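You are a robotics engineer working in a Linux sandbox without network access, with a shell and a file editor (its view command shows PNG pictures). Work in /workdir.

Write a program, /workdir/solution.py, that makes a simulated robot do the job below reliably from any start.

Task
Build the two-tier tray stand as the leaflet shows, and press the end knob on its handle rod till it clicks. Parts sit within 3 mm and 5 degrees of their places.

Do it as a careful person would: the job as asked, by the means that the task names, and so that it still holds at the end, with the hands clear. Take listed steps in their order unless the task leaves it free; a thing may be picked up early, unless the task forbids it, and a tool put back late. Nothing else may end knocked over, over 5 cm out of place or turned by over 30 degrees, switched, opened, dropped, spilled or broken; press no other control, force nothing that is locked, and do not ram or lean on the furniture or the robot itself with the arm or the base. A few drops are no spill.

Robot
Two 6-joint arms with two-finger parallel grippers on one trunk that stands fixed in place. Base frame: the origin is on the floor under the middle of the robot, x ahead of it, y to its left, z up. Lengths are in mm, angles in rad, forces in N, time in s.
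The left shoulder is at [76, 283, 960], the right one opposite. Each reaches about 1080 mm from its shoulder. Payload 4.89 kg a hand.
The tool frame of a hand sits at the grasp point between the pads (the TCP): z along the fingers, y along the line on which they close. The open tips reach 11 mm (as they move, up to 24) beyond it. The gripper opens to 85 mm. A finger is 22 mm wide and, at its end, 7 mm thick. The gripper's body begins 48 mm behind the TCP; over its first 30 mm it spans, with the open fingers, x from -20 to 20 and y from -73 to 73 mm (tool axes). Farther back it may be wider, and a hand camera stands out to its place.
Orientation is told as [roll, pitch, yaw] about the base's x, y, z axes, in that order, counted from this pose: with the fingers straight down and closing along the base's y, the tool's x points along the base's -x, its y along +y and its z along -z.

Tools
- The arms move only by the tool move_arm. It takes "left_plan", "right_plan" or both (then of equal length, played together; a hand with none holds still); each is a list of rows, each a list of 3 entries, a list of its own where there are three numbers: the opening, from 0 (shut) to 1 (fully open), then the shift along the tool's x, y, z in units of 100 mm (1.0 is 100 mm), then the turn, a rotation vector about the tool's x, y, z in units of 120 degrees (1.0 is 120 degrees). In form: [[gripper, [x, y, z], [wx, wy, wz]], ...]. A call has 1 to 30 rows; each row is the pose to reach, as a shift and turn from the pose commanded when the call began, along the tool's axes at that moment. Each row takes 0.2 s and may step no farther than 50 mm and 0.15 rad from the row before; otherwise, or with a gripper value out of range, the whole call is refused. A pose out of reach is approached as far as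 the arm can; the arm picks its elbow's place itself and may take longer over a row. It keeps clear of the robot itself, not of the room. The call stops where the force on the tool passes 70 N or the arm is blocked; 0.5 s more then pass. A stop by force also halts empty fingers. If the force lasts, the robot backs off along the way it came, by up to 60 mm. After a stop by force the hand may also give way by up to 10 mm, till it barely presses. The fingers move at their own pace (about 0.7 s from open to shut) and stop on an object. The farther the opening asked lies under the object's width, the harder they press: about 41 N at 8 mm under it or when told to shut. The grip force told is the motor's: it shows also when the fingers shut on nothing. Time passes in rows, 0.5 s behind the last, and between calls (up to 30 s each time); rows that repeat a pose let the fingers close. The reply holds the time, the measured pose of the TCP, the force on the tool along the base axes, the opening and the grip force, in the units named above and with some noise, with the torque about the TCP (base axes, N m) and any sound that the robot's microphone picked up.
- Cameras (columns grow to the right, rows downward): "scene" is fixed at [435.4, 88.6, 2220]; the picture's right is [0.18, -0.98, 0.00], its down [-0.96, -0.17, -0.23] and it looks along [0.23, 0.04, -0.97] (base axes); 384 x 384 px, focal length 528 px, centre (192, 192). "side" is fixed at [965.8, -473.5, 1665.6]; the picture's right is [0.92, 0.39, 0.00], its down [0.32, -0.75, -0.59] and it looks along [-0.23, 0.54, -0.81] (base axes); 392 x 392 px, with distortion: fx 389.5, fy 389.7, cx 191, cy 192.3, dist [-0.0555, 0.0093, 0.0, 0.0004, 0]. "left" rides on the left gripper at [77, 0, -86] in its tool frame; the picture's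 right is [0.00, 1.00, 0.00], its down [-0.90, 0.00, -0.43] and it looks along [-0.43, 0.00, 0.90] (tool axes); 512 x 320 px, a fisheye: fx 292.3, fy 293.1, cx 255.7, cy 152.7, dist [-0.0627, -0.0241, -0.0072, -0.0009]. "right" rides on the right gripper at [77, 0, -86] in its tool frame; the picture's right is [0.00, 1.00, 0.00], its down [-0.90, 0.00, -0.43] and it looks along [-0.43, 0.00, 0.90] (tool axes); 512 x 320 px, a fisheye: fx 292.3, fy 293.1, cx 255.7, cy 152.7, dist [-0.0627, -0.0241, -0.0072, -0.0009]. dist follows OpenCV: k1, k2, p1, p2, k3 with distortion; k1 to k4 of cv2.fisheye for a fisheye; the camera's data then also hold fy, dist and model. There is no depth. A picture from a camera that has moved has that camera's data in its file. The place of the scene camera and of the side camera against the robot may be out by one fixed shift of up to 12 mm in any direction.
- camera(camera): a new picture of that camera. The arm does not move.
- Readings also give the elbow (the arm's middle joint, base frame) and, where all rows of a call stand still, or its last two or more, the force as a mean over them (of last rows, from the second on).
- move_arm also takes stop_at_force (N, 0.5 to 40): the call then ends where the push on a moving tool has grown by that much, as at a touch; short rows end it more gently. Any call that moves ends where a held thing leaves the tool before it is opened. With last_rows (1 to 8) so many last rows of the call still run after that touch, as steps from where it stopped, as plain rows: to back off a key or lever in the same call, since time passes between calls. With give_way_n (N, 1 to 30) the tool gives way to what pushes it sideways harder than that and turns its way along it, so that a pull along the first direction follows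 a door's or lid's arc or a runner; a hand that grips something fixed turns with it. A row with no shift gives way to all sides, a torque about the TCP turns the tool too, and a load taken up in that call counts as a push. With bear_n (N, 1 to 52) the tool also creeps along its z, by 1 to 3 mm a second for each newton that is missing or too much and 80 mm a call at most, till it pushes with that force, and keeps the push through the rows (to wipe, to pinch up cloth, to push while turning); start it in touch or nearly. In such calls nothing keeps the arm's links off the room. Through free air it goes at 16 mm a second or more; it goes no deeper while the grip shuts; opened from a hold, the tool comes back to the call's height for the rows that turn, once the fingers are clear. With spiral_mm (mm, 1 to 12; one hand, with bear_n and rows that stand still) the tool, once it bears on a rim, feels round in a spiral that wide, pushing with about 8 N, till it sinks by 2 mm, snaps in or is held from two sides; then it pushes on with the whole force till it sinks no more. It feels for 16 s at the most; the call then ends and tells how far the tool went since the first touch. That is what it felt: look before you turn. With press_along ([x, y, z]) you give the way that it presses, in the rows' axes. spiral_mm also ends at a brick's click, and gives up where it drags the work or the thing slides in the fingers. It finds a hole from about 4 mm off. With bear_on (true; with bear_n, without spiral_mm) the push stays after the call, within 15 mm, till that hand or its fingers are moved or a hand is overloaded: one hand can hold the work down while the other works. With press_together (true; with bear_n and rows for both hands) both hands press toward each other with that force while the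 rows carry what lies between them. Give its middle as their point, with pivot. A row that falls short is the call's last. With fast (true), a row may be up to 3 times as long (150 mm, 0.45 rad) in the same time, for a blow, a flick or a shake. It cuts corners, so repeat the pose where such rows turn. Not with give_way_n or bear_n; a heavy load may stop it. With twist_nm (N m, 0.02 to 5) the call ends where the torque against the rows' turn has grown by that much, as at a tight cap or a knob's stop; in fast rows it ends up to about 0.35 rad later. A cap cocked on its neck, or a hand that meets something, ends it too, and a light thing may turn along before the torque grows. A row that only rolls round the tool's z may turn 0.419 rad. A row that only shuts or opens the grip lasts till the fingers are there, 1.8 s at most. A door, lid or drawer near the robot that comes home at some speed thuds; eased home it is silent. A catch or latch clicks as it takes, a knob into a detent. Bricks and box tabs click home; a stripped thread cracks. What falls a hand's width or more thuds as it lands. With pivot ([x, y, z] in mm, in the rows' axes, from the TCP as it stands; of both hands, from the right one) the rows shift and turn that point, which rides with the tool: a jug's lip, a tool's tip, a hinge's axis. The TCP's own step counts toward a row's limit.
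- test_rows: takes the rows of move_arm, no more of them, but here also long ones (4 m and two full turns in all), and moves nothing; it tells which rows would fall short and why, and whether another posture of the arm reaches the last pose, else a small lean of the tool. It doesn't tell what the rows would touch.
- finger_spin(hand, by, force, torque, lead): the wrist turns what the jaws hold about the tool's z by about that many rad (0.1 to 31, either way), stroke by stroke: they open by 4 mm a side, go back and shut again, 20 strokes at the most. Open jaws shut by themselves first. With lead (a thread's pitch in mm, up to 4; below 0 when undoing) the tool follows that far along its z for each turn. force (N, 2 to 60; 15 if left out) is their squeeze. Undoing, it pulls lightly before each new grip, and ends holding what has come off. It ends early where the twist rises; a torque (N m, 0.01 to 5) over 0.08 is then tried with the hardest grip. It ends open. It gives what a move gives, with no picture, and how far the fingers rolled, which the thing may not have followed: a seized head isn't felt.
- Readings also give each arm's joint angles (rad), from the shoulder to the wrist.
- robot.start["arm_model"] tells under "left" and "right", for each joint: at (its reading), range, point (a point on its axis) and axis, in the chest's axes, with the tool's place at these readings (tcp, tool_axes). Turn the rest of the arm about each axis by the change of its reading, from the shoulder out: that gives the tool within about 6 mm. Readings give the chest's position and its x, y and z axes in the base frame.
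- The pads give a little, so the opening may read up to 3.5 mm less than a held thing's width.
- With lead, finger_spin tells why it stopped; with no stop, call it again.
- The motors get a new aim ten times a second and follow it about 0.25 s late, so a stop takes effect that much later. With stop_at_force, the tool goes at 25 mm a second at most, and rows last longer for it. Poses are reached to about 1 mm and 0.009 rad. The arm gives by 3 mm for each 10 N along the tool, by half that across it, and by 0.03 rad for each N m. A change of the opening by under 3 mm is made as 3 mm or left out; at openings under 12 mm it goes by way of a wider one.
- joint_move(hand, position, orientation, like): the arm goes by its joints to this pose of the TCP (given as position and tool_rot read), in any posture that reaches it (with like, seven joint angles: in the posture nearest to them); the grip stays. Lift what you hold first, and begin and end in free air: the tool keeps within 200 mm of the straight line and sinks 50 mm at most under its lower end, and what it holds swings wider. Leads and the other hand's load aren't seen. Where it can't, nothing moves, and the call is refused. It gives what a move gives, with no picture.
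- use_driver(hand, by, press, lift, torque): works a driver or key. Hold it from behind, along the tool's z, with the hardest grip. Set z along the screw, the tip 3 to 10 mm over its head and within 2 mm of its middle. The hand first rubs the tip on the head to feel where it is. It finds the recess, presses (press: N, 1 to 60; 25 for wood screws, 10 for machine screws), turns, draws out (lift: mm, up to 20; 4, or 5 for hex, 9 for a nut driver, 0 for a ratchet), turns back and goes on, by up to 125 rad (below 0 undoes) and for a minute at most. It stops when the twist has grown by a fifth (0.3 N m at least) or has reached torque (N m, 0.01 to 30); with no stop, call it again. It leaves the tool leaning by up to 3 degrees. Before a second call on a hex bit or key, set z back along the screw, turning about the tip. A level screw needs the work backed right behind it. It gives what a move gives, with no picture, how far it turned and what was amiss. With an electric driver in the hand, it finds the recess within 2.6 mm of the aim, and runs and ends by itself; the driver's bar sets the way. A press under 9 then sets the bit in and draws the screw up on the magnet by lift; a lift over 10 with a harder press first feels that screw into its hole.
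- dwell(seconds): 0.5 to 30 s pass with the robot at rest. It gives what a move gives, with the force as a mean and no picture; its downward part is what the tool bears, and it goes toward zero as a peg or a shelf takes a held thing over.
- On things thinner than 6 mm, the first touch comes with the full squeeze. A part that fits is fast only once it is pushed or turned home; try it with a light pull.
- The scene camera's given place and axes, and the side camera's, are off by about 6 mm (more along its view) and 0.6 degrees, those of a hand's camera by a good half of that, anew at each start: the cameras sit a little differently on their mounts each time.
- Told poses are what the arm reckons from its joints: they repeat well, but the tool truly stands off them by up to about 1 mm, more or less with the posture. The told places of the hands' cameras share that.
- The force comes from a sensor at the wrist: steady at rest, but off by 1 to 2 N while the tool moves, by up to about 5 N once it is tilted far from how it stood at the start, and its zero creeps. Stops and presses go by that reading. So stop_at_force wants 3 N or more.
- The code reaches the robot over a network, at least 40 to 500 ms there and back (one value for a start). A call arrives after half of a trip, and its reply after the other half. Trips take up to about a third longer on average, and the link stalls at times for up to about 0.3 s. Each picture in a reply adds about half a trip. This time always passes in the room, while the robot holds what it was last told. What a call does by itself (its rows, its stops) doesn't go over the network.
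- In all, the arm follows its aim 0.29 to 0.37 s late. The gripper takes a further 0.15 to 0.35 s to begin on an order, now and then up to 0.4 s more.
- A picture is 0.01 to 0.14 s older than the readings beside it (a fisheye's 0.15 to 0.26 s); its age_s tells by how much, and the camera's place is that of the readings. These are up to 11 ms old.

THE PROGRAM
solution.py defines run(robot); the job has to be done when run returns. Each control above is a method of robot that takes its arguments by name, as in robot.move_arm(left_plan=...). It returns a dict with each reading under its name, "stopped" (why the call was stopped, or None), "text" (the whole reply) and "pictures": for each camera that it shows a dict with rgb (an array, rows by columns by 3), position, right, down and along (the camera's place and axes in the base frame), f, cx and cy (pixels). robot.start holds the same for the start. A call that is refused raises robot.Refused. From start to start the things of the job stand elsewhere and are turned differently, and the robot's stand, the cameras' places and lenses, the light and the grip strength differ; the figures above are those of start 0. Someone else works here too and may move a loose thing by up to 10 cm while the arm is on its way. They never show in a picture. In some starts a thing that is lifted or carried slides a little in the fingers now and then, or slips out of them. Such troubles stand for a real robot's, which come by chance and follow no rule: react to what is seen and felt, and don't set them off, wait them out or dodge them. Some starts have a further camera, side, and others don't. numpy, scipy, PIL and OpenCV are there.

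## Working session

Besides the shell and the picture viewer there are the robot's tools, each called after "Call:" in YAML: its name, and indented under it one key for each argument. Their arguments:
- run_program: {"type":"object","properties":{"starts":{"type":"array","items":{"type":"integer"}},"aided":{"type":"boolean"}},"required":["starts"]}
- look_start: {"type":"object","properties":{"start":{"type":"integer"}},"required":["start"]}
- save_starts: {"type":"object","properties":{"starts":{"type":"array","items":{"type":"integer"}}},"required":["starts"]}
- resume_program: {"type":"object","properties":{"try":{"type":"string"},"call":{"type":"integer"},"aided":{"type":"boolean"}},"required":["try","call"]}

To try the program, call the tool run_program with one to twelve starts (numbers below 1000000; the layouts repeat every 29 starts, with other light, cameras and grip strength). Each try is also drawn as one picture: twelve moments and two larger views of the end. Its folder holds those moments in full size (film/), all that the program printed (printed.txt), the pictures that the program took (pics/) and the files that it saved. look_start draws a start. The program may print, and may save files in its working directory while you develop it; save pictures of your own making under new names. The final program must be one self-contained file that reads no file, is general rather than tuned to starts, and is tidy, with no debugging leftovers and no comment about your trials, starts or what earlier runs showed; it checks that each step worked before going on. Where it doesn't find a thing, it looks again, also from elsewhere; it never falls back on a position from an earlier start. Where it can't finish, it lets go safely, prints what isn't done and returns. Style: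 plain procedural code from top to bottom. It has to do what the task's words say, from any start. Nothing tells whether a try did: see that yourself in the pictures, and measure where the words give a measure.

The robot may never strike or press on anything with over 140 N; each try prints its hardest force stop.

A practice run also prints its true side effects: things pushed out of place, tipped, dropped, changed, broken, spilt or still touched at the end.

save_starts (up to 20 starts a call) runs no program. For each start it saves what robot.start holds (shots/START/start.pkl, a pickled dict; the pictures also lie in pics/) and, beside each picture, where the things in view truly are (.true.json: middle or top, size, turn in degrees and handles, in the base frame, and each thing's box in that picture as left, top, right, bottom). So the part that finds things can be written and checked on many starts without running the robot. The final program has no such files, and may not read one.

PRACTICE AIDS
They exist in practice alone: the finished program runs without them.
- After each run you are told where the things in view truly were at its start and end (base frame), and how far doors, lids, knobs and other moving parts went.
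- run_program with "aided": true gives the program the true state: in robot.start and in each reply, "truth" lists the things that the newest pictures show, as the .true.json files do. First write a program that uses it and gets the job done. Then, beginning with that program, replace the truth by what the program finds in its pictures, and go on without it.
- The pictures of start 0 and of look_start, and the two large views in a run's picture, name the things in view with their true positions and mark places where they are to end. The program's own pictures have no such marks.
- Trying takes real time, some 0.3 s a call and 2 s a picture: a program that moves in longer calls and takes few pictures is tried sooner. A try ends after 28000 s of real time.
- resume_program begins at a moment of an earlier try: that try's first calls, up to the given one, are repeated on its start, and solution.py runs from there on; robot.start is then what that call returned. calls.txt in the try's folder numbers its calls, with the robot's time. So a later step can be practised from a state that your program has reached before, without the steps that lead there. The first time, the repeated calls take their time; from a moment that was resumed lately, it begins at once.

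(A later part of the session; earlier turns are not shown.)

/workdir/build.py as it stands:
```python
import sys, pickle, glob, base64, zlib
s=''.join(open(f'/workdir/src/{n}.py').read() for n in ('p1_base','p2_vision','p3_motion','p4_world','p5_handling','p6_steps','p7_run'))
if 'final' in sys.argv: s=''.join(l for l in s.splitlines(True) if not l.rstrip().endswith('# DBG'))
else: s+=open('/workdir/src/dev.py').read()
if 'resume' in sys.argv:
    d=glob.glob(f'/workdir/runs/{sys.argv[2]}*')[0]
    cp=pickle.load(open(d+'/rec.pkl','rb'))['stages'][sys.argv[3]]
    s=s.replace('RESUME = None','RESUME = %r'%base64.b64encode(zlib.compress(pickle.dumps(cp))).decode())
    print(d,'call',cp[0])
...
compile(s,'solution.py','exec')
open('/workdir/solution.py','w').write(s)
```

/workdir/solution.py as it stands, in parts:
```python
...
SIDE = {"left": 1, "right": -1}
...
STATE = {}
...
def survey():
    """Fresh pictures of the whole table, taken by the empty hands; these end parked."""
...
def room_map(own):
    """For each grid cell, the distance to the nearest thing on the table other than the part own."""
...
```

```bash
    return [make_grasp(0.2 * i, face_up @ grasp["T"], grasp["thickness"]) for i, grasp in enumerate(grasps)]


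def face_grasps(upright):
    return [make_grasp(0, upright["T"] @ turn(Z * angle) @ BY_FACES, 10) for angle in (0, np.pi)]


def spun(T, tool_in_part, pointing):
    """The pose T turned about its own z so that the tool that holds it points most nearly a given way."""
    local = at(inverse(pose(axes=T[:3, :3])), pointing)
    return T @ turn(Z * (heading(local) - heading(tool_in_part[:3, 2])))


def rod_grasps(rod, station, thickness):
    """Across the rod, from above or leaning to a side, with the finger tips clear of the table."""
    grasps = []
    for lean in (0.0, -0.25, 0.25, -0.5, 0.5):
        above_table = at(rod["T"], station * Z)[2] - STATE["table"] - 1.5
        for camera in (1, -1):
            T = tool_pose((min(8.7, above_table - 21 * abs(lean)) - finger_reach(thickness), 0, station), X, -camera * Y)
            grasps.append(make_grasp(abs(lean) + (camera < 0), spun(rod["T"], T, -Z) @ turn(Z * lean) @ T, thickness))
    return grasps


def knob_grasps(knob):
    """Across the knob, so that its bore stays free."""
    grasps = []
    for slant in (0.68, 0.5, 0.9, 1.2, np.pi / 2):
        pointing = np.array([np.sin(slant), 0, -np.cos(slant)])
        tip = np.array([10 * np.sin(slant), 0, 3 + 11 * np.sin(slant)])
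        T = tool_pose(tip - finger_reach(26) * pointing, pointing, -Y)
        for angle in np.arange(24) * np.pi / 12:
            grasp = spun(knob["T"], T, -Z) @ turn(Z * angle) @ T
            awkward = 0.2 * abs(wrap(heading(grasp[:3, 0]) - np.pi / 2)) + 3 * max(0, -grasp[0, 2])
            grasps.append(make_grasp(2 * abs(slant - 0.68) + awkward, grasp, 26))
    return grasps


def any_grasps(part):
    """Grasps that serve to lay the part down elsewhere."""
    if part["kind"] == "upright":
        return edge_grasps(part, (105, 80, 140, 50, 170, 205, 15), (-1, 1)) + face_grasps(part)
    if part["kind"] == "rod":
        return rod_grasps(part, SHAFT + 14.5, 26) + rod_grasps(part, 200, 11.7) + rod_grasps(part, 120, 11.7)
    if part["kind"] == "knob":
        return knob_grasps(part) + knob_grasps(dict(part, T=part["T"] @ RESTING["knob"][2]))
    return wall_grasps(part)


def raised(T, height):
    """The tool pose drawn back upward in the plane of its pads."""
    return pose(height * unit(Z - T[2, 1] * T[:3, 1])) @ T


def best_grasp(part, wanted, room):
    """Out of the grasps wanted[hand](part), the best that its arm reaches and that keeps clear of things, or None."""
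    best, least = None, 50.0
    on_table = body(part["kind"], part["T"])[:, 2].min() < STATE["table"] + 3
    for grasp in sorted((dict(grasp, hand=hand) for hand in wanted for grasp in wanted[hand](part)), key=lambda g: g["cost"]):
        hand, T, cost, width = grasp["hand"], grasp["T"], grasp["cost"], grasp["thickness"] + 16
        lowest = at(T, box_points(hand_boxes(grasp["thickness"])))[:, 2].min()
        if cost < least and T[2, 2] < -0.55 and lowest > STATE["table"] - 1 and reaches(hand, T, raised(T, 100)):
            points = at(T, box_points(hand_boxes(width), 8))
            gap = min(gap_to_stand(hand, raised(T, height), width) for height in (5, 50, 100, 170))
            cost += max(0, 30 - gap) / 10 + 100 * (gap < 3)
            cost += on_table * max(0, 13 - room_at(room, points[points[:, 2] < STATE["table"] + 40])) / 4
            cost += 100 * any(np.abs(T - S).max() < 4 and np.abs(T - S)[:3, :3].max() < 0.3 for S in STATE["blocked"])
            if cost < least:
                best, least = grasp, cost
    note("  grasp", least, best and [best["hand"], at(best["T"]), best["T"][:3, 2], best["T"][:3, 0]])  # DBG
    return best


def grip(part, grasp):
    """Go to a lying part, keep it in sight on the way, and close the fingers on it. Returns whether they hold it."""
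    hand, thickness, on_part = grasp["hand"], grasp["thickness"], inverse(part["T"]) @ grasp["T"]
    park(OTHER[hand])
    STATE["grip"][hand] = 70
    travel(hand, raised(grasp["T"], 110), STATE["table"] + (300 if len(STATE["built"]) > 1 else 150), rest=1)
    views = [look(hand)]
    part = look_again(part, views)
    if part:
        STATE["grip"][hand] = thickness + 16
        views.append(look_from(hand, raised(part["T"] @ on_part, 45)))
        part = look_again(part, views[1:]) and look_again(part, views)
    if not part:
        note("MOVED?")  # DBG
        move(hand, raised(grasp["T"], 110))
        return False
    T = part["T"] @ on_part
    move(hand, raised(T, 30), pace=15)
    if not try_move(hand, T, pace=5, stop_at_force=8) or np.linalg.norm(at(tool(hand)) - at(T)) < 3:
        set_grip(hand, 0)
        note("gripped", part["kind"], opening(hand), force(hand), at(inverse(T) @ tool(hand)))  # DBG
        if thickness - 4.5 < opening(hand) < thickness + 2:
            STATE["held"][hand] = (part["kind"], inverse(tool(hand)) @ part["T"])
            return True
        set_grip(hand, thickness + 16)
    note("BLOCKED", at(tool(hand)) - at(T))  # DBG
    STATE["blocked"].append(T)
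    move(hand, raised(T, 110), pace=15)
    return False


def fetch(kind, wanted):
    """Close a hand on a loose part by one of the grasps wanted; where none will do, first lay the part down better."""
    for _ in range(6):
        part = locate(kind)
        room = room_map(part)
        grasp = best_grasp(part, wanted, room)
        if grasp:
            if grip(part, grasp):
                return grasp["hand"]
            continue
        survey()
        room = room_map(part)
        grasp = best_grasp(part, dict.fromkeys(SIDE, any_grasps), room)
        if not grasp:
            break
        if grip(part, grasp):
            lift(grasp["hand"], 50)
            put_down(grasp["hand"], room, wanted)
    raise Trouble(f"the hands cannot get at the {kind}")


# ---------------------------------------------------------------- holding, carrying and putting down

def note_hold(hand, part):
    note("  in hand", hand, part["kind"], "change", at(inverse(tool(hand)) @ part["T"] @ inverse(STATE["held"][hand][1])),  # DBG
         turn_of(inverse(tool(hand)) @ part["T"] @ inverse(STATE["held"][hand][1])), part["score"], part["seen"])  # DBG
    STATE["held"][hand] = (part["kind"], inverse(tool(hand)) @ part["T"])


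def check_hold(hand, views):
    """See in pictures how the part lies in the fingers; it may have slid and turned between the pads."""
    for spread, twist in ((1.5, 0.02), (5.0, 0.1)):
        part = held_part(hand, spread, twist)
        fit([part], views, screens=built_parts())
        if convincing(part):
            return note_hold(hand, part)
    note("  hold unclear", part["score"], part["seen"])  # DBG
    kind, in_hand = STATE["held"][hand]
    slides = RANDOM.normal(size=(60000, 6)) * (1, 0, 1, 0, 0.012, 0) * RANDOM.uniform(5, 70, (60000, 1))
    for part in best_fits(kind, tool(hand) @ scattered(in_hand, np.zeros(3), slides), views, built_parts()):
        if gap_to([part], at(tool(hand), [(0, 0, 5), (0, 0, 15)])) < 12:
            return note_hold(hand, part)
    raise Trouble(f"the {kind} is not in the {hand} hand as it should be")


def for_part(hand, T):
    """The tool pose that puts the held part at T."""
    return T @ inverse(STATE["held"][hand][1])


def push(hand, way, distance, pace, limit):
    """Move straight on until the force grows by the limit. Returns how far the tool went."""
    start = at(tool(hand))
    stopped = try_move(hand, pose(distance * way) @ STATE["aim"][hand], pace=pace, stop_at_force=limit)
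    note("  push", hand, distance, "went", at(tool(hand)) - start, force(hand), stopped)  # DBG
    return (at(tool(hand)) - start) @ way


def withdraw(hand):
    """Draw the held part out of the stand the way that it goes in."""
    part = held_part(hand)
    way = part["T"][:3, 2]
    distance = next((d for d in range(0, 340, 10) if gap_to(built_parts(), body(part["kind"], pose(d * way) @ part["T"])) > 14), 0)
    if distance:
        push(hand, way, distance, 4, 15)


def lift(hand, height):
    """Take up the part that has been gripped, and see how it lies in the fingers."""
    if on_its_way_in(held_part(hand)):
        withdraw(hand)
    else:
        move(hand, shift(z=height) @ STATE["aim"][hand], pace=15, rest=1)
    check_hold(hand, [look(hand)])


def room_to_carry(hand, T):
    """How far the hand at T and its load stay from the stand and from what lies on the table."""
    kind, in_hand = STATE["held"][hand]
    load = body(kind, T @ in_hand)
    lowest = min(load[:, 2].min(), at(T, box_points(hand_boxes(opening(hand))))[:, 2].min())
    return min(gap_to(built_parts(), load), gap_to_stand(hand, T, opening(hand)), lowest - STATE["table"] - 30)


def carry(hand, target):
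    """Take the held part to a pose by the lowest way that is clear: straight across, or round the stand's front."""
    start, end = STATE["aim"][hand], for_part(hand, target)
    round_the_front = [shift(x=min(0, STATE["stand"][0, 3] - 170 - T[0, 3])) @ T for T in (start, end)]
    for z in start[2, 3] + np.arange(0, 330, 25):
        for via in ([], round_the_front):
            way = [at_height(T, z) for T in (start, *via, end)]
            poses = [S for a, b in zip(way, way[1:]) for S in path(hand, a, b, 30)]
            if all(reaches(hand, S) and room_to_carry(hand, S) > min(15, room_to_carry(hand, end) - 1) for S in poses):
                if all(room_to_carry(hand, S) > 8 for S in path(hand, way[-1], end, 30)[:-1] if S[2, 3] > z):
                    note("  carry at", z, len(via))  # DBG
                    return move(hand, *way, end, pace=30, rest=1)
    raise Trouble(f"there is no clear way for the {hand} hand")


def let_go(hand, width, back):
    if hand in STATE["held"]:
        note_loose(hand)
    set_grip(hand, width)
    clear = STATE["aim"][hand] @ shift(z=-back)
    if try_move(hand, clear, pace=15):
        move(hand, clear, pace=15)


def put_down(hand, room, wanted=None):
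    """Lay the held part on a free place of the table; with wanted, so that one of those grasps gets it again."""
    part, in_part = held_part(hand), inverse(STATE["held"][hand][1])
    kind, fingers, sites = part["kind"], box_points(hand_boxes(opening(hand) + 16)[3:], 10), []
    for lying in (spun(shift(z=STATE["table"]) @ T, in_part, -Z) for T in RESTING[kind][:2]):
        lying = pose(-at(lying, MODELS[kind]["middle"]) * (1, 1, 0)) @ lying
        points = np.vstack([body(kind, lying), at(lying @ in_part, fingers)])
        if (lying @ in_part)[2, 2] < -0.45 and points[:, 2].min() > STATE["table"] - 7:
            low = points[points[:, 2] < STATE["table"] + 40]
            for spin in (turn(Z * angle) for angle in np.arange(12) * np.pi / 6):
                for place in GRID[::8, ::8].reshape(-1, 2):
                    near = not wanted or min(np.linalg.norm(place - shoulder(other)[:2]) for other in wanted) < 880
                    gap = near * room_at(room, place[None]) and room_at(room, at(spin, low)[:, :2] + place)
                    if gap > 8:
                        T = shift(*place) @ spin @ lying
                        cost = np.linalg.norm(place - middle(part)[:2]) / 100 + max(0, 40 - gap) / 8
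                        sites.append((cost + np.linalg.norm(turn_of(T @ inverse(part["T"]))) / 2, T))
    for _, T in sorted(sites, key=lambda site: site[0]):
        if reaches(hand, T @ in_part, shift(z=100) @ T @ in_part) and room_to_carry(hand, shift(z=60) @ T @ in_part) > 16:
            if gap_to(built_parts(), body(kind, T)) > 10 and (not wanted or best_grasp(make_part(kind, T, 1, 1), wanted, room)):
                break
    else:
        raise Trouble(f"there is no free place for the {kind}")
    note("put down", kind, at(T, MODELS[kind]["middle"]), T[:3, 2])  # DBG
    carry(hand, shift(z=60) @ T)
    check_hold(hand, [look(hand)])
    move(hand, for_part(hand, shift(z=25) @ T), pace=15)
    push(hand, -Z, 26, 2, 4)
    let_go(hand, min(85, opening(hand) + 16), 60)
    park(hand)


def measure_held(hand, spots):
    views = watch(OTHER[hand], spots) + [look(hand)]
    try:
        part = measure(views, held_part(hand, 1.5, 0.02))
    except Trouble:
        check_hold(hand, views)
        part = measure(views, held_part(hand, 1.5, 0.02))
    note_hold(hand, part)


def line_up(hand, spots, goal):
    """Bring the part in the hand to goal(), judged by pictures of it and the stand together."""
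    for _ in range(4):
        measure_held(hand, spots)
        now, target = held_part(hand)["T"], goal()
        note("  line up", at(target) - at(now), turn_of(target @ inverse(now)))  # DBG
        if np.linalg.norm(at(target) - at(now)) > 25:
            raise Trouble("the part is far off its way")
        settle(hand, for_part(hand, target), at(target))
        note("  settled", at(target) - at(held_part(hand)["T"]), turn_of(target @ inverse(held_part(hand)["T"])))  # DBG
        if np.linalg.norm(at(target) - at(now)) < 3 and np.linalg.norm(turn_of(target @ inverse(now))) < 0.03:
            return
    raise Trouble("the part does not line up")
E
cat > src/p6_steps.py <<'E'


# ---------------------------------------------------------------- step 1: the wide tray

ROD_TOOL = unit((0.56, 0, -0.83))              # the way the left tool points while it pushes the rod


def meeting_place(slot, right_tool):
    """The pose nearest over a slot at which both hands reach an upright that leans to the left, or None."""
    for short in range(0, 160, 10):
        T = shift(-0.35 * short, -0.94 * short, FOOT + 50) @ slot @ turn(-X * 0.65)
        if reaches("right", shift(8, 8) @ T @ right_tool) and reaches("left", shift(8, -8) @ T @ BY_FACES):
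            return T
    return None


def workable(stand):
    """Whether the arms reach all that they have to at a stand that lies so."""
    narrow_in_hand = tool_pose((-TRAY_SIDE["narrow"] + 15, 0, TOP + 70), -Z, X)
    rod_in_hand = tool_pose((0, SLOT + ROD + 31, HOLE), ROD_TOOL, np.cross(ROD_TOOL, Y))
    slots = [stand @ SEATS[side + " upright"] for side in SIDE]
    return (reaches("left", stand @ narrow_in_hand, stand @ rod_in_hand, *(T @ BY_FACES for T in slots))
            and all(meeting_place(T, by_edges(70)["T"]) is not None for T in slots))


def choose_site(tray, room, outline):
    """A free place where the tray lies square to the robot and both hands can work, or None if it lies well."""
    def cost(T):
        gap = room_at(room, at(T, outline))
        return (((T[0, 3] - 840) / 50) ** 2 + ((T[1, 3] - 100) / 70) ** 2 + (heading(T[:3, 0]) / 0.1) ** 2
                + (max(0, 30 - gap) / 12) ** 2 + 100 * max(0, 7 - gap))

    sites = [shift(x, y, tray[2, 3]) @ turn(Z * yaw) for x in range(780, 960, 10) for y in range(-30, 260, 10)
             for yaw in (-0.3, -0.2, -0.1, 0.0, 0.1, 0.2, 0.3)]
    site = next(filter(workable, sorted(sites, key=cost)), tray)
    note("site", at(site), heading(site[:3, 0]), cost(site), "now", cost(tray), workable(tray))  # DBG
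    return None if workable(tray) and cost(tray) < cost(site) + 1.5 else site


def set_wide_tray(name):
    stage("bearings")  # DBG
    if STATE["stand"] is None:
        get_bearings()
    stage("wide")  # DBG
    tray = locate("wide")
    room = room_map(tray)
    outline = box_points([((-85, -125, 0), (85, 125, 0)), ((-25, -143, 0), (25, 143, 0))], 10)
    site = choose_site(level(tray["T"]), room, outline)

    def ends_at(part, T):
        return site @ inverse(level(part["T"])) @ T

    def grasps(hand):
        return lambda part: [dict(grasp, cost=grasp["cost"] + (hand == "right")) for grasp in wall_grasps(part)
                             if reaches(hand, ends_at(part, grasp["T"]))]

    if site is not None:
        hand = fetch("wide", {hand: grasps(hand) for hand in SIDE})
        start, end = STATE["aim"][hand], ends_at(held_part(hand), tool(hand))
        end = at_height(tool_pose(at(end), -Z, end[:3, 1] * (1, 1, 0)), start[2, 3])
        gap = min(room_at(room, at(T @ STATE["held"][hand][1], outline)) for T in path(hand, start, end, 10))
        up = shift(z=3 if gap > 6 else 52)
        note("carry wide", gap)  # DBG
        move(hand, up @ start, up @ end, shift(z=3) @ end, pace=15)
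        push(hand, -Z, 4, 1.5, 6)
        tray = make_part("wide", held_part(hand)["T"], (3, 3, 1), (0.004, 0.004, 0.02))
        let_go(hand, 25, 110)
        tray = look_again(tray, [look_from(hand, viewpoint(hand, middle(tray), 300, 0.0, 0.4))])
        if not tray or np.linalg.norm(at(tray["T"]) - at(site)) > 10:
            raise Trouble("the wide tray is not where it was put")
    STATE["stand"] = level(tray["T"])
    STATE["built"][name] = SEATS[name]


# ---------------------------------------------------------------- step 2: the uprights

def pick_upright():
    """The right hand takes an upright by its edges; one that it cannot get at, the left takes as it lies."""
    def left_grasps(part):
        return face_grasps(part) + [dict(grasp, cost=4) for grasp in edge_grasps(part, (190,), (1,))]

    hand = fetch("upright", {"right": lambda part: edge_grasps(part, (70, 50), (-1,)), "left": left_grasps})
    in_hand = STATE["held"][hand][1]
    STATE["held"][hand] = ("upright", in_hand @ turn(Z * np.pi * (in_hand[2, 0] + in_hand[2, 1] < 0)))
    lift(hand, 60)


def hand_over(giver, meeting, grasp):
    """The giver brings the upright to the meeting pose, where the other hand takes it by the grasp."""
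    taker = OTHER[giver]
    if meeting is None:
        raise Trouble("the hands cannot meet")
    park(taker)
    carry(giver, meeting)
    check_hold(giver, [look(giver)])
    move(giver, for_part(giver, meeting), pace=20)
    STATE["grip"][taker] = grasp["thickness"] + 26
    ready = held_part(giver)["T"] @ grasp["T"] @ shift(z=-55)
    before = ready @ shift(z=-90)
    check_hold(giver, [look_from(taker, at_height(before, max(before[2, 3], STATE["table"] + 300)), before, ready), look(giver)])
    upright = held_part(giver)["T"]
    if np.linalg.norm(at(upright @ grasp["T"], -55 * Z) - at(ready)) > 15:
        raise Trouble("the upright has shifted in the fingers")
    move(taker, upright @ grasp["T"] @ shift(z=-45), upright @ grasp["T"], pace=12)
    set_grip(taker, 0)
    note("handover", opening(taker), force("left"), force("right"))  # DBG
    if not grasp["thickness"] - 4.5 < opening(taker) < grasp["thickness"] + 2:
        raise Trouble(f"the {taker} hand did not get the upright")
    STATE["held"][taker] = ("upright", inverse(tool(taker)) @ upright)
    let_go(giver, opening(giver) + 20, 60)
    move(giver, shift(-40, 80 * SIDE[giver], 100) @ STATE["aim"][giver])


def set_upright(name):
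    stage("fetch " + name)  # DBG
    if not STATE["held"]:
        pick_upright()
    if "left" in STATE["held"] and opening("left") > 20:
        hand_over("left", shift(730, -110, STATE["table"] + 110) @ turn(-X * np.pi / 2), by_edges(50))
    if "right" in STATE["held"]:
        hand_over("right", meeting_place(seat(name), inverse(STATE["held"]["right"][1])), make_grasp(0, BY_FACES, 10))
    stage("insert " + name)  # DBG
    over = shift(z=FOOT + 9)
    carry("left", shift(z=35) @ over @ seat(name))
    check_hold("left", [look("left")])
    move("left", for_part("left", shift(z=35) @ over @ seat(name)), for_part("left", shift(z=6) @ over @ seat(name)), pace=15, rest=1)
    spots = [(at(SEATS[name], 56 * Z), 260, 1.3, 1.0)]
    for _ in range(5):
        line_up("left", spots, lambda: over @ seat(name))
        depth = push("left", -Z, 17, 1.5, 5) - 9
        if depth > 5:
            depth += push("left", -Z, FOOT + 1.5 - depth, 2.5, 10)
        if depth > FOOT - 1.5:
            break
        move("left", shift(z=max(depth, 0) + 9) @ STATE["aim"]["left"], pace=5)
    else:
        raise Trouble("the upright does not go into its slot")
    let_go("left", 40, 70)
    check_seat(name, watch("right", spots) + [look("left")])


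# ---------------------------------------------------------------- step 3: the narrow tray

def tongues():
    """A frame midway between the uprights' upper ends."""
    left, right = (at(placed(side + " upright"), TOP * Z) for side in SIDE)
    along = unit((left - right) * (1, 1, 0))
    return pose((left + right) / 2, np.column_stack([np.cross(along, Z), along, Z]))


def pick_narrow_tray():
    def held_wall_nearer(part, T):
        return part["T"] @ turn(Z * np.pi * (at(inverse(part["T"]) @ T)[0] > 0))

    def grasps(part):
        over = shift(z=30) @ tongues()
        return [g for g in wall_grasps(part) if reaches("left", over @ inverse(held_wall_nearer(part, g["T"])) @ g["T"])]

    fetch("narrow", {"left": grasps})
    STATE["held"]["left"] = ("narrow", inverse(tool("left")) @ held_wall_nearer(held_part("left"), tool("left")))
    lift("left", 55)


def set_narrow_tray(name):
    stage("fetch narrow")  # DBG
    if not STATE["held"]:
        pick_narrow_tray()
    carry("left", shift(z=30) @ tongues())
    stage("insert narrow")  # DBG
    check_hold("left", [look("left")])
    move("left", for_part("left", shift(z=14) @ tongues()), pace=10)
    spots = [((0, -100, 215), 250, 1.0, 1.35), ((0, 70, 205), 310, 0.35, 1.5)]
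    travel_down = TOP - SHOULDER
    for _ in range(5):
        line_up("left", spots, lambda: shift(z=8) @ tongues())
        depth = push("left", -Z, 16, 1.2, 4) - 8
        if depth > 5:
            depth += push("left", -Z, travel_down + 1.5 - depth, 4, 8)
        if depth > travel_down - 2:
            break
        move("left", shift(z=max(depth, 0) + 8) @ STATE["aim"]["left"], pace=5)
    else:
        raise Trouble("the narrow tray does not go over the uprights")
    let_go("left", 32, 130)
    check_seat(name, watch("right", [((0, 0, 130), 330, 0.5, 1.15)]) + [look("left")])


# ---------------------------------------------------------------- step 4: the rod

def hole(side):
    return at(placed(side + " upright"), HOLE * Z)


def rod_line():
    """A frame on the line through both holes: its origin on the left upright's outer face, z to the left."""
    along = unit(hole("left") - hole("right"))
    return pose(hole("left") + 5 * along) @ swing(Z, along)


def head_grasps(rod):
    """Grasps across the rod's head with which the left hand can push it home."""
    def serves(T):
        return reaches("left", *(spun(rod_line() @ shift(z=z), T, ROD_TOOL) @ T for z in (0, -SHAFT)))

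    return [grasp for grasp in rod_grasps(rod, SHAFT + 14.5, 26) if serves(inverse(rod["T"]) @ grasp["T"])]


def rod_goal(beyond):
    """The held rod on the line through the holes, its tip so far beyond the left upright's outer face."""
    return spun(rod_line() @ shift(z=-beyond), inverse(STATE["held"]["left"][1]), ROD_TOOL)


def rod_depth():
    """How far the held rod's tip is beyond the left upright's outer face."""
    return -at(inverse(rod_line()) @ held_part("left")["T"])[2]


def hole_spots(side):
    return [((0, SLOT * SIDE[side] + 25, 206), 230, 0.2 * SIDE[side], tilt) for tilt in (1.3, 0.55)]


def thread(side):
    """Bring the rod's tip through the hole of the upright on this side."""
    face = 0.0 if side == "left" else 2 * SLOT
    for _ in range(4):
        line_up("left", hole_spots(side), lambda: rod_goal(face - 7))
        way = -rod_line()[:3, 2]
        went = push("left", way, 21, 2, 4)
        measure_held("left", hole_spots(side))
        note("threaded", side, rod_depth() - face, at(inverse(placed(side + " upright")) @ held_part("left")["T"]))  # DBG
        if rod_depth() - face > 7.5:
            return
        move("left", pose(-went * way) @ STATE["aim"]["left"], pace=4)
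    raise Trouble(f"the rod does not go into the {side} upright's hole")


def set_rod(name):
    stage("fetch rod")  # DBG
    if not STATE["held"]:
        fetch("rod", {"left": head_grasps})
        lift("left", 65)
    carry("left", rod_goal(-25))
    check_hold("left", [look("left")])
    move("left", for_part("left", rod_goal(-22)), pace=15, rest=1)
    stage("insert rod")  # DBG
    thread("left")
    watch("right", hole_spots("right")[:1])
    push("left", -held_part("left")["T"][:3, 2], 2 * SLOT - 10 - rod_depth(), 5, 6)
    stage("second hole")  # DBG
    thread("right")
    push("left", -rod_line()[:3, 2], SHAFT - rod_depth(), 1.5, 5)
    let_go("left", 44, 70)
    check_seat(name, watch("right", [((0, -SLOT + 30, 190), 240, 0.3, 1.0)]) + [look("left")])


# ---------------------------------------------------------------- step 5: the knob

KNOB_TOOL = unit((0.35, 0, -0.94))             # the side from which the right tool holds the knob


def rod_tip():
    """A frame at the rod's tip, z pointing on to the right."""
    return placed("rod") @ turn(X * np.pi)


def knob_goal(gap):
    return spun(rod_tip() @ shift(z=gap), inverse(STATE["held"]["right"][1]), KNOB_TOOL)


def back_rod():
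    """Put the left hand's shut fingers behind the rod's head."""
    fingers = tool_pose((-11, 0, ROD + 11), X, -Y)
    T = spun(placed("rod"), fingers, ROD_TOOL) @ fingers
    park("left")
    STATE["grip"]["left"] = 0
    move("left", T @ shift(40, 0, -110), T @ shift(x=25))
    move("left", T, pace=6, rest=1)


def press_knob():
    """Slip the knob over the rod's tip and press the hands together. Returns whether it went home."""
    way = -rod_tip()[:3, 2]
    unloaded = force("right")
    push("right", way, at(inverse(rod_tip()) @ held_part("right")["T"])[2] + 8, 3, 8)
    move("right", STATE["aim"]["right"], rest=2)
    note("knob on", force("right") - unloaded, at(inverse(rod_tip()) @ held_part("right")["T"]))  # DBG
    if at(inverse(rod_tip()) @ held_part("right")["T"])[2] > -5:
        return False
    start = dict(STATE["aim"])
    for step in range(1, 16):
        play({"right": [pose((2 + 1.2 * step) * way) @ start["right"]] * 3, "left": [pose(-1.2 * step * way) @ start["left"]] * 3})
        note("press", step, at(inverse(rod_tip()) @ held_part("right")["T"]), force("right") - unloaded, force("left"), at(tool("left")))  # DBG
        home = any(sound in STATE["reading"]["text"] for sound in ("snap", "click")) or (unloaded - force("right")) @ way > 25
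        if home:
            break
    eased = pose((at(tool("right")) - at(start["right"])) @ way * way) @ start["right"]
    play({"right": [eased] * 3, "left": [start["left"]] * 3})
    note("unloaded", force("right") - unloaded, force("left"), at(inverse(rod_tip()) @ held_part("right")["T"]))  # DBG
    return home


def set_knob(name):
    stage("fetch knob")  # DBG
    in_hand = bool(STATE["held"])
    if not in_hand:
        fetch("knob", {"right": knob_grasps})
    back_rod()
    if not in_hand:
        lift("right", 48)
    carry("right", knob_goal(36))
    stage("press knob")  # DBG
    move("right", for_part("right", knob_goal(20)), pace=10, rest=1)
    line_up("right", [], lambda: knob_goal(20))
    home = press_knob()
    note("clicked", home)  # DBG
    move("left", STATE["aim"]["left"] @ shift(x=20), STATE["aim"]["left"] @ shift(20, 0, -70), pace=15)
    if not home:
        raise Trouble("the knob did not click")
    let_go("right", 44, 60)
    check_seat(name, watch("right", [((0, -SLOT - 10, 190), 230, 0.4, 1.1)]), 4.5)
E
cat > src/p7_run.py <<'E'


# ---------------------------------------------------------------- after a trouble

def clear_hands():
    """Bring the empty hands away from the work; a part that is still held is drawn out of the stand."""
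    if len(STATE["held"]) > 1:
        note_loose("right")
    for hand in SIDE:
        if hand in STATE["held"] and STATE["held"][hand][0] == "wide":
            push(hand, -Z, held_part(hand)["T"][2, 3] - STATE["table"] + 1, 3, 6)
            note_loose(hand)
        if hand not in STATE["held"] and not parked(hand):
            let_go(hand, min(85, opening(hand) + 18), 50)
            park(hand)
    for hand in STATE["held"]:
        if on_its_way_in(held_part(hand)):
            withdraw(hand)


def review_stand(name):
    """See whether the stand has moved, and whether the part that was lost has dropped into its seat."""
    views = look_closely(at(STATE["stand"], (0, 0, 150)))
    for hand in STATE["held"]:
        check_hold(hand, [look(hand)] + views)
    try:
        measure(views)
    except Trouble:
        poses = strewn("stand", STATE["stand"], at(STATE["stand"]), 300000)
        found = best_fits("stand", poses[poses[:, 0, 0] > 0], views, [])
        if not found:
            raise Trouble("the stand is not to be seen")
        STATE["stand"] = at_height(level(found[0]["T"]), STATE["table"])
        measure(views)
    if not STATE["held"] and name != "knob":
        with contextlib.suppress(Trouble):
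            check_seat(name, views)


def recover(name, failures):
    """Clear the hands and take stock. A part that has given trouble twice is laid down and picked up anew."""
    clear_hands()
    if STATE["built"]:
        review_stand(name)
    unworkable = list(STATE["built"]) == ["wide"] and not workable(STATE["stand"])
    for hand in list(STATE["held"]):
        if failures % 2 == 0 or unworkable or (hand == "right") != (name == "knob") and "upright" not in name:
            survey()
            put_down(hand, room_map(held_part(hand)))
    if unworkable:
        STATE["leads"]["wide"] = [make_part("wide", STATE["stand"], 3, 0.02)]
        STATE["built"] = {}


def give_up():
    """Let go of whatever is held, on a free place if there is one, else where it first finds a rest."""
    with contextlib.suppress(*TROUBLES):
        clear_hands()
        for hand in list(STATE["held"]):
            survey()
            put_down(hand, room_map(held_part(hand)))
    for hand in list(STATE["held"]):
        with contextlib.suppress(*TROUBLES):
            push(hand, -Z, tool(hand)[2, 3] - STATE["table"], 5, 4)
            let_go(hand, min(85, opening(hand) + 18), 60)


# ---------------------------------------------------------------- the job

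STEPS = {"wide": set_wide_tray, "left upright": set_upright, "right upright": set_upright,
         "narrow": set_narrow_tray, "rod": set_rod, "knob": set_knob}
TROUBLES = (Trouble, ValueError)


def wake(robot):
    STATE.update(robot=robot, reading=robot.start, table=740.0, tint={}, grip={hand: 85.0 for hand in SIDE},
                 mount={hand: np.eye(4) for hand in SIDE}, stand=None, built={}, held={}, blocked=[])
    views = {hand: view_of(hand, robot.start["pictures"][hand]) for hand in SIDE}
    STATE["aim"] = {hand: tool(hand) for hand in SIDE}
    STATE["camera"] = {hand: inverse(tool(hand)) @ views[hand]["T"] for hand in SIDE}
    STATE["wall"] = find_wall([views["left"]])
    note("wall", STATE["wall"])  # DBG


def not_done():
    return [name for name in STEPS if name not in STATE["built"]]


def run(robot):
    wake(robot)
    failures, shaken = dict.fromkeys(STEPS, 0), False
    while not_done() and max(failures.values()) < 6:
        name = not_done()[0]
        try:
            if shaken:
                recover(name, failures[name])
            else:
                STEPS[name](name)
            shaken = False
        except TROUBLES as trouble:
            note("TROUBLE", name, trouble, "" if isinstance(trouble, Trouble) else traceback.format_exc())  # DBG
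            stage("trouble %s %d" % (name, failures[name]))  # DBG
            print(f"{name}: {trouble}")
            failures[name] += 1
            shaken = True
    if not_done():
        give_up()
        print("Not done:", ", ".join(not_done()))
    for hand in SIDE:
        with contextlib.suppress(*TROUBLES):
            park(hand)
    stage("end")  # DBG
E
python3 - <<'E'
def sub(path, old, new, count=1):
    s=open(path).read(); assert s.count(old)>=1, (path, old); open(path,'w').write(s.replace(old,new,count))
sub('/workdir/src/p1_base.py','import cv2\n','import contextlib\n\nimport cv2\n')
sub('/workdir/src/p3_motion.py','''    reading = STATE["reading"] = STATE["robot"].move_arm(**rows, **options)
''','''    try:
        reading = STATE["reading"] = STATE["robot"].move_arm(**rows, **options)
    except STATE["robot"].Refused as refusal:
        raise Trouble(f"a move was refused: {refusal}")
''')
s=open('/workdir/src/dev.py').read()
s+='''DROPS = ""
_play, _HOLD = play, {}
def play(plans, **o):
    if DROPS and not _HOLD:
        r = STATE["robot"].start
        rng = np.random.default_rng(int(abs(r["left_position"][1] * 10 + r["right_position"][0] * 1000)) + len(DROPS))
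        for item in DROPS.split(","):
            kind, hand, chance, low, high = item.split(":")
            _HOLD[kind, hand] = rng.uniform(float(low), float(high)) if rng.random() < float(chance) else 1e9
        note("DROP PLAN", _HOLD)
    for hand, (kind, _) in list(STATE["held"].items()):
        if (kind, hand) in _HOLD and list(plans) == [hand] and len(STATE["held"]) == 1:
            _HOLD[kind, hand] -= len(plans[hand])
            if _HOLD[kind, hand] < 0:
                k = max(1, len(plans[hand]) + int(_HOLD[kind, hand])); _HOLD[kind, hand] = 1e9
                _play({hand: plans[hand][:k]}, **o)
                note("TEST DROP", kind, hand, middle(held_part(hand)), held_part(hand)["T"][:3, 2])
                row = lambda w: {hand + "_plan": [[min(1, w / 85), [0, 0, 0], [0, 0, 0]]]}
                STATE["robot"].move_arm(**row(opening(hand) + 14)); STATE["robot"].move_arm(**row(0))
                _play({hand: [STATE["aim"][hand]]})
                return _play({hand: plans[hand][k - 1:]}, **o)
    return _play(plans, **o)
_look = look
def look(camera):
    out = STATE["robot"].camera(camera=camera); v = view_of(camera, out["pictures"][camera])
    REC["views"][-1]["truth"] = out.get("truth")
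    return v
'''
open('/workdir/src/dev.py','w').write(s)
s=open('/workdir/build.py').read()
s=s.replace("compile(s,","""if 'drop' in sys.argv: s=s.replace('DROPS = ""','DROPS = %r'%sys.argv[sys.argv.index('drop')+1])
compile(s,""")
open('/workdir/build.py','w').write(s)
E
python3 build.py && cat > t2.py <<'E'
exec(open('t_off.py').read())
boot(0); STATE['wall']=760
for y in range(260,-40,-20): print('%4d'%y,''.join('#' if workable(shift(x,y,740)) else '.' for x in range(780,960,10)))
E
python3 t2.py; python3 -m pyflakes solution.py 2>/dev/null | head
```

```text
 260 ..................
 240 ..................
 220 ..................
 200 ..................
 180 ..................
 160 ##................
 140 ############......
 120 ############......
 100 ###########.......
  80 ##########........
  60 #########.........
  40 ########..........
  20 #######...........
   0 ######............
 -20 #####.............
```

```bash
cd /workdir && cat > ed.py <<'E'
def sub(path, old, new, count=1):
    path='/workdir/src/'+path+'.py'; s=open(path).read(); assert s.count(old)>=1, (path, old); open(path,'w').write(s.replace(old,new,count))
E
python3 - <<'E'
from ed import sub
sub('p7_run','''        if failures % 2 == 0 or unworkable or (hand == "right") != (name == "knob") and "upright" not in name:''','''        if failures % 2 == 0 or unworkable or STATE["makeshift"]:''')
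sub('p5_handling','''        if grasp:
            if grip(part, grasp):
                return grasp["hand"]
            continue
        survey()
        room = room_map(part)
        grasp = best_grasp(part, dict.fromkeys(SIDE, any_grasps), room)
        if not grasp:
            break
        if grip(part, grasp):
            lift(grasp["hand"], 50)
''','''        STATE["makeshift"] = grasp is None
        if STATE["makeshift"]:
            survey()
            room = room_map(part)
            grasp = best_grasp(part, dict.fromkeys(SIDE, any_grasps), room)
        if grasp is None:
            break
        if grip(part, grasp):
            if not STATE["makeshift"]:
                return grasp["hand"]
            lift(grasp["hand"], 50)
''')
E
python3 build.py && python3 - <<'E'
import ast,builtins
src=open('/workdir/solution.py').read(); t=ast.parse(src)
defined=set(dir(builtins))
for n in ast.walk(t):
    if isinstance(n,(ast.FunctionDef,ast.ClassDef)): defined.add(n.name)
    if isinstance(n,ast.Name) and isinstance(n.ctx,ast.Store): defined.add(n.id)
    if isinstance(n,ast.arg): defined.add(n.arg)
    if isinstance(n,(ast.Import,ast.ImportFrom)): defined|={(a.asname or a.name).split('.')[0] for a in n.names}
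    if isinstance(n,ast.ExceptHandler) and n.name: defined.add(n.name)
print({n.id for n in ast.walk(t) if isinstance(n,ast.Name) and isinstance(n.ctx,ast.Load)}-defined)
E
```

```text
set()
```

Call:
run_program:
  starts: [12,21]
  aided: true

```text
start 12: the program ran to its end; ended at 532 s after 312 calls; force stops 0; side effects: none; picture: runs/013_start12/film.png
truly, at the start (base frame, mm): wide pine tray middle [882.0, 52.0, 758.0], turned -85.0 degrees; narrow pine tray middle [903.0, 377.0, 758.0], turned -34.0 degrees; pine upright middle [846.0, -204.0, 761.0], turned -169.0 degrees; pine upright middle [862.0, -292.0, 761.0], turned -169.0 degrees; handle rod middle [732.0, 29.0, 764.0], turned 178.0 degrees; end knob middle [849.0, -391.0, 751.0], turned 26.0 degrees; rod rest middle [732.0, 35.0, 752.0], turned -92.0 degrees; batten rest middle [860.0, -247.0, 748.0], turned -79.0 degrees
truly, at the end (base frame, mm): wide pine tray middle [869.0, 80.0, 758.0], turned -90.0 degrees; narrow pine tray middle [869.0, 79.0, 883.0], turned -90.0 degrees; pine upright middle [870.0, -51.0, 855.0], turned -90.0 degrees; pine upright middle [870.0, 211.0, 855.0], turned -90.0 degrees; handle rod middle [870.0, 85.0, 945.0], turned -180.0 degrees; end knob middle [870.0, -69.0, 945.0], turned -180.0 degrees

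start 21: the program ran to its end; ended at 763 s after 428 calls; force stops 0; side effects: none; picture: runs/013_start21/film.png
truly, at the start (base frame, mm): wide pine tray middle [879.0, 32.0, 758.0], turned 180.0 degrees; narrow pine tray middle [826.0, 426.0, 758.0], turned -170.0 degrees; pine upright middle [798.0, -176.0, 761.0], turned -151.0 degrees; pine upright middle [843.0, -255.0, 761.0], turned -151.0 degrees; handle rod middle [692.0, 146.0, 764.0], turned -175.0 degrees; end knob middle [755.0, 294.0, 751.0], turned -91.0 degrees; batten rest middle [826.0, -212.0, 748.0], turned -61.0 degrees; rod rest middle [691.0, 152.0, 752.0], turned -85.0 degrees
truly, at the end (base frame, mm): wide pine tray middle [839.0, 99.0, 758.0], turned -90.0 degrees; narrow pine tray middle [839.0, 98.0, 883.0], turned -90.0 degrees; pine upright middle [840.0, -32.0, 855.0], turned -90.0 degrees; pine upright middle [839.0, 229.0, 855.0], turned -90.0 degrees; handle rod middle [839.0, 102.0, 945.0], turned 0.0 degrees; end knob middle [841.0, -52.0, 945.0], turned -180.0 degrees; rod rest middle [691.0, 152.0, 752.0], turned -85.0 degrees
rod: the rod is not in the left hand as it should be
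rod: the rod does not sit in its place
knob: the right hand stopped on its way: fell short
knob: the right hand stopped on its way: fell short
```

```bash
cd /workdir && sed -n '/stage fetch rod/,$p' runs/013_start21/log.txt | grep -vE "measured|parts|settled|press " | cut -c1-175 | head -120
```

```text
223/f82 === stage fetch rod t 388.60
227/f83   again rod [692.5, 146.06, 757.59] 0.89 180.16
227/f83 located rod [692.5, 146.06, 757.59] [-0.08, 1.0, 0.0] [-0.0, 0.0, -1.0] 0.89
227/f83   grasp 0.00 (left [681.21, 290.61, 772.33] [-0.0, 0.0, -1.0] [-0.08, 1.0, 0.0])
229/f84   again rod [692.16, 144.92, 758.31] 0.90 153.78
231/f85   again rod [692.01, 146.24, 761.48] 0.85 114.96
231/f86   again rod [692.06, 145.84, 760.62] 0.89 268.05
235/f86 gripped rod 25.60 [-0.1, 0.0, 0.5] [-0.29, -0.43, -0.01]
237/f88   hold unclear 0.60 43.20
237/f89   tried rod [692.18, 186.27, 619.89] [-0.2, 0.51, 0.84] 0.42 53.71
237/f90   tried rod [686.83, 189.49, 626.15] [-0.15, 0.49, 0.86] 0.34 45.63
237/f91   tried rod [690.72, 188.13, 622.53] [-0.21, 0.5, 0.84] 0.37 54.63
237/f92   tried rod [689.34, 190.93, 627.15] [-0.21, 0.49, 0.85] 0.36 55.55
237/f93   tried rod [692.12, 185.66, 619.12] [-0.2, 0.51, 0.84] 0.39 53.87
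237/f94   tried rod [688.96, 192.8, 630.29] [-0.21, 0.49, 0.85] 0.39 54.81
237/f95   tried rod [690.27, 190.96, 627.15] [-0.21, 0.49, 0.84] 0.37 54.29
237/f96   tried rod [689.86, 192.37, 629.66] [-0.21, 0.49, 0.85] 0.35 54.61
237/f96 TROUBLE rod the rod is not in the left hand as it should be 
237/f96 === stage trouble rod 0 t 414.30
244/f97   in hand left rod change [0.21, -0.22, -1.71] [0.0004, -0.0032, -0.0009] 0.72 315.17
244/f99 === stage fetch rod t 428.60
244/f99   carry at 841.20 2
246/f100   in hand left rod change [0.37, -0.21, -0.07] [0.0005, -0.0036, -0.0018] 0.70 45.20
247/f100 === stage insert rod t 436.40
252/f102   in hand left rod change [-0.88, 0.18, -0.23] [-0.0004, 0.0021, -0.0011] 0.78 411.35
252/f102   line up [-2.78, -13.27, -1.63] [0.0031, -0.0005, -0.0024]
259/f104   in hand left rod change [0.09, -0.15, -0.25] [0.0003, 0.0006, 0.0003] 0.78 426.49
259/f104   line up [0.43, -0.18, 0.34] [0.0027, -0.0005, -0.0025]
262/f104   push left 21 went [0.3, -21.6, -0.3] [-1.4, 0.8, 0.6] None
267/f106   in hand left rod change [1.07, -0.02, -0.04] [0.0, -0.0002, 0.001] 0.83 419.21
267/f106 threaded left 12.58 [0.71, -7.57, 201.98]
271/f106   push left 238.32 went [1.2, -238.1, 0.8] [-1.5, 1.3, -1.3] None
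271/f106 === stage second hole t 470.00
276/f108   in hand left rod change [-2.22, 0.21, -0.61] [-0.0005, 0.0075, -0.0012] 0.87 422.18
276/f108   line up [-2.24, -2.03, 0.96] [-0.0038, 0.0004, -0.0086]
288/f110   in hand left rod change [0.43, -0.1, 0.45] [0.0002, -0.0042, 0.0015] 0.90 422.82
288/f110   line up [0.69, 0.74, 0.57] [0.0013, 0.0015, 0.002]
292/f110   push left 21 went [-0.4, -20.9, -0.3] [-1.5, 1.6, 0.6] None
297/f112   in hand left rod change [-0.03, -0.0, -0.57] [-0.0, 0.0012, 0.0005] 0.89 391.26
297/f112 threaded right 13.47 [-0.14, -7.19, 201.67]
298/f112   push left 10.53 went [0.8, -10.5, 0.0] [-1.7, 1.7, 0.9] None
304/f114 seated rod [-0.78, 0.15, -3.57] [0.001, 0.0005, -0.003]
304/f114 TROUBLE rod the rod does not sit in its place 
304/f114 === stage trouble rod 1 t 506.40
318/f118 seated rod [-0.14, 0.56, 0.93] [0.0032, -0.0013, -0.0]
318/f118 === stage fetch knob t 531.20
320/f119   again knob [756.46, 293.65, 751.11] 0.52 25.05
326/f120   tried knob [755.38, 294.33, 750.39] [-0.01, -0.01, 1.0] 0.83 103.64
326/f121   tried knob [755.42, 294.34, 750.18] [-0.01, -0.01, 1.0] 0.83 103.81
326/f122   tried knob [755.3, 294.39, 750.57] [-0.01, -0.01, 1.0] 0.83 103.70
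326/f123   tried knob [755.54, 294.33, 750.57] [-0.03, -0.0, 1.0] 0.82 103.72
326/f124   tried knob [755.16, 294.27, 750.6] [0.01, -0.0, 1.0] 0.82 104.06
326/f125   tried knob [755.4, 294.16, 750.38] [-0.01, 0.01, 1.0] 0.82 103.83
326/f126   tried knob [755.44, 294.39, 750.14] [-0.01, -0.01, 1.0] 0.83 103.57
326/f127   tried knob [755.64, 294.22, 750.06] [-0.02, -0.0, 1.0] 0.83 103.41
326/f127 located knob [755.3, 294.39, 750.57] [-0.01, -0.01, 1.0] [0.66, 0.75, 0.02] 0.83
326/f127   grasp 0.61 (right [746.71, 293.58, 767.11] [0.64, 0.05, -0.77] [0.77, 0.05, 0.64])
330/f128   again knob [755.39, 293.56, 751.87] 0.83 31.20
332/f129   again knob [755.19, 293.23, 753.4] 0.80 31.20
332/f130   again knob [755.26, 293.34, 753.26] 0.87 62.40
336/f130 gripped knob 26.00 [-2.2, 1.0, 1.7] [0.26, 0.58, 0.42]
339/f130   ! move_arm None (right hand out of reach, approached as far as the arm can: row 2 (row 2: the arm would meet the other arm; short by 5.0 mm and 0.0 rad))
339/f130 TROUBLE knob the right hand stopped on its way: fell short 
339/f130 === stage trouble knob 0 t 586.70
350/f131   in hand right knob change [0.03, 1.1, 0.01] [-0.003, -0.003, -0.0004] 0.79 28.47
350/f133 === stage fetch knob t 604.10
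353/f133   carry at 838.90 2
354/f133   ! move_arm None (right hand out of reach, approached as far as the arm can: row 1 (row 1: the arm would meet the other arm; short by 25.0 mm and 0.0 rad))
354/f133 TROUBLE knob the right hand stopped on its way: fell short 
354/f133 === stage trouble knob 1 t 616.50
365/f134   in hand right knob change [0.04, 0.11, -0.06] [-0.0, -0.0026, 0.0002] 0.80 28.47
372/f136 put down knob [690.0, -52.0, 751.09] [0.0, 0.0, 1.0]
372/f136   carry at 814.00 2
374/f137   in hand right knob change [0.06, 0.13, 0.14] [-0.0005, -0.0008, -0.0002] 0.81 21.20
376/f137   ! move_arm stopped in row 13 (right hand): the force on the tool changed by as much as was asked; the commanded pose now lies on the row's line, as far along as the
376/f137   push right 26 went [-0.2, 0.0, -24.2] [-1.4, 1.9, 2.5] stopped in row 13 (right hand): the force on the tool changed by as much as was asked; the commanded pose now
381/f137 === stage fetch knob t 669.90
389/f138   tried knob [691.39, -52.46, 751.81] [-0.02, -0.0, 1.0] 0.79 104.22
389/f139   tried knob [691.41, -52.42, 751.88] [-0.03, -0.01, 1.0] 0.79 104.15
389/f140   tried knob [691.26, -52.23, 751.63] [-0.01, -0.02, 1.0] 0.79 104.18
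389/f141   tried knob [691.29, -52.56, 751.97] [-0.02, 0.0, 1.0] 0.80 104.33
389/f142   tried knob [691.11, -52.28, 752.07] [-0.01, -0.02, 1.0] 0.78 104.52
389/f143   tried knob [691.06, -52.32, 752.23] [-0.01, -0.02, 1.0] 0.79 104.39
389/f143 located knob [691.29, -52.56, 751.97] [-0.02, 0.0, 1.0] [-1.0, -0.03, -0.02] 0.80
389/f143   grasp 0.01 (right [691.08, -60.93, 768.65] [0.01, 0.62, -0.78] [-0.02, 0.78, 0.62])
392/f144   again knob [690.85, -52.76, 752.73] 0.82 31.20
394/f145   again knob [690.55, -52.38, 753.67] 0.86 31.20
394/f146   again knob [690.61, -52.54, 753.56] 0.90 62.40
398/f146 gripped knob 25.60 [0.5, -0.2, 0.4] [0.1, 0.6, -0.54]
402/f147   in hand right knob change [0.01, 0.17, 0.21] [-0.001, 0.001, -0.0004] 0.79 21.20
402/f147   carry at 818.22 0
407/f149   in hand right knob change [-0.01, -0.14, 0.74] [0.0001, -0.0039, -0.0001] 0.65 21.20
407/f149   line up [-0.6, -1.88, 2.35] [-0.0025, -0.0028, -0.0028]
410/f151   in hand right knob change [0.01, 0.2, 0.04] [-0.0002, -0.0009, 0.0003] 0.61 21.20
410/f151   line up [0.51, 0.15, 0.24] [-0.0038, -0.0029, -0.0033]
412/f151   push right 28.36 went [0.0, 29.4, 0.6] [-0.5, -0.5, 0.0] None
413/f151 knob on [-0.5, -1.0, 0.2] [0.63, 0.02, -8.95]
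419/f151   ! move_arm None (heard: snap)
420/f151 unloaded [-0.1, -1.5, -0.4] [-1.8, 1.1, 1.0] [0.35, 0.29, -10.9]
420/f151 clicked True
426/f153 seated knob [-0.35, 0.23, 0.63] [-0.0007, -0.0056, -0.0016]
428/f153 === stage end t 762.70
428/f153 done 762.70 real 655.30 cpu 102.24
```

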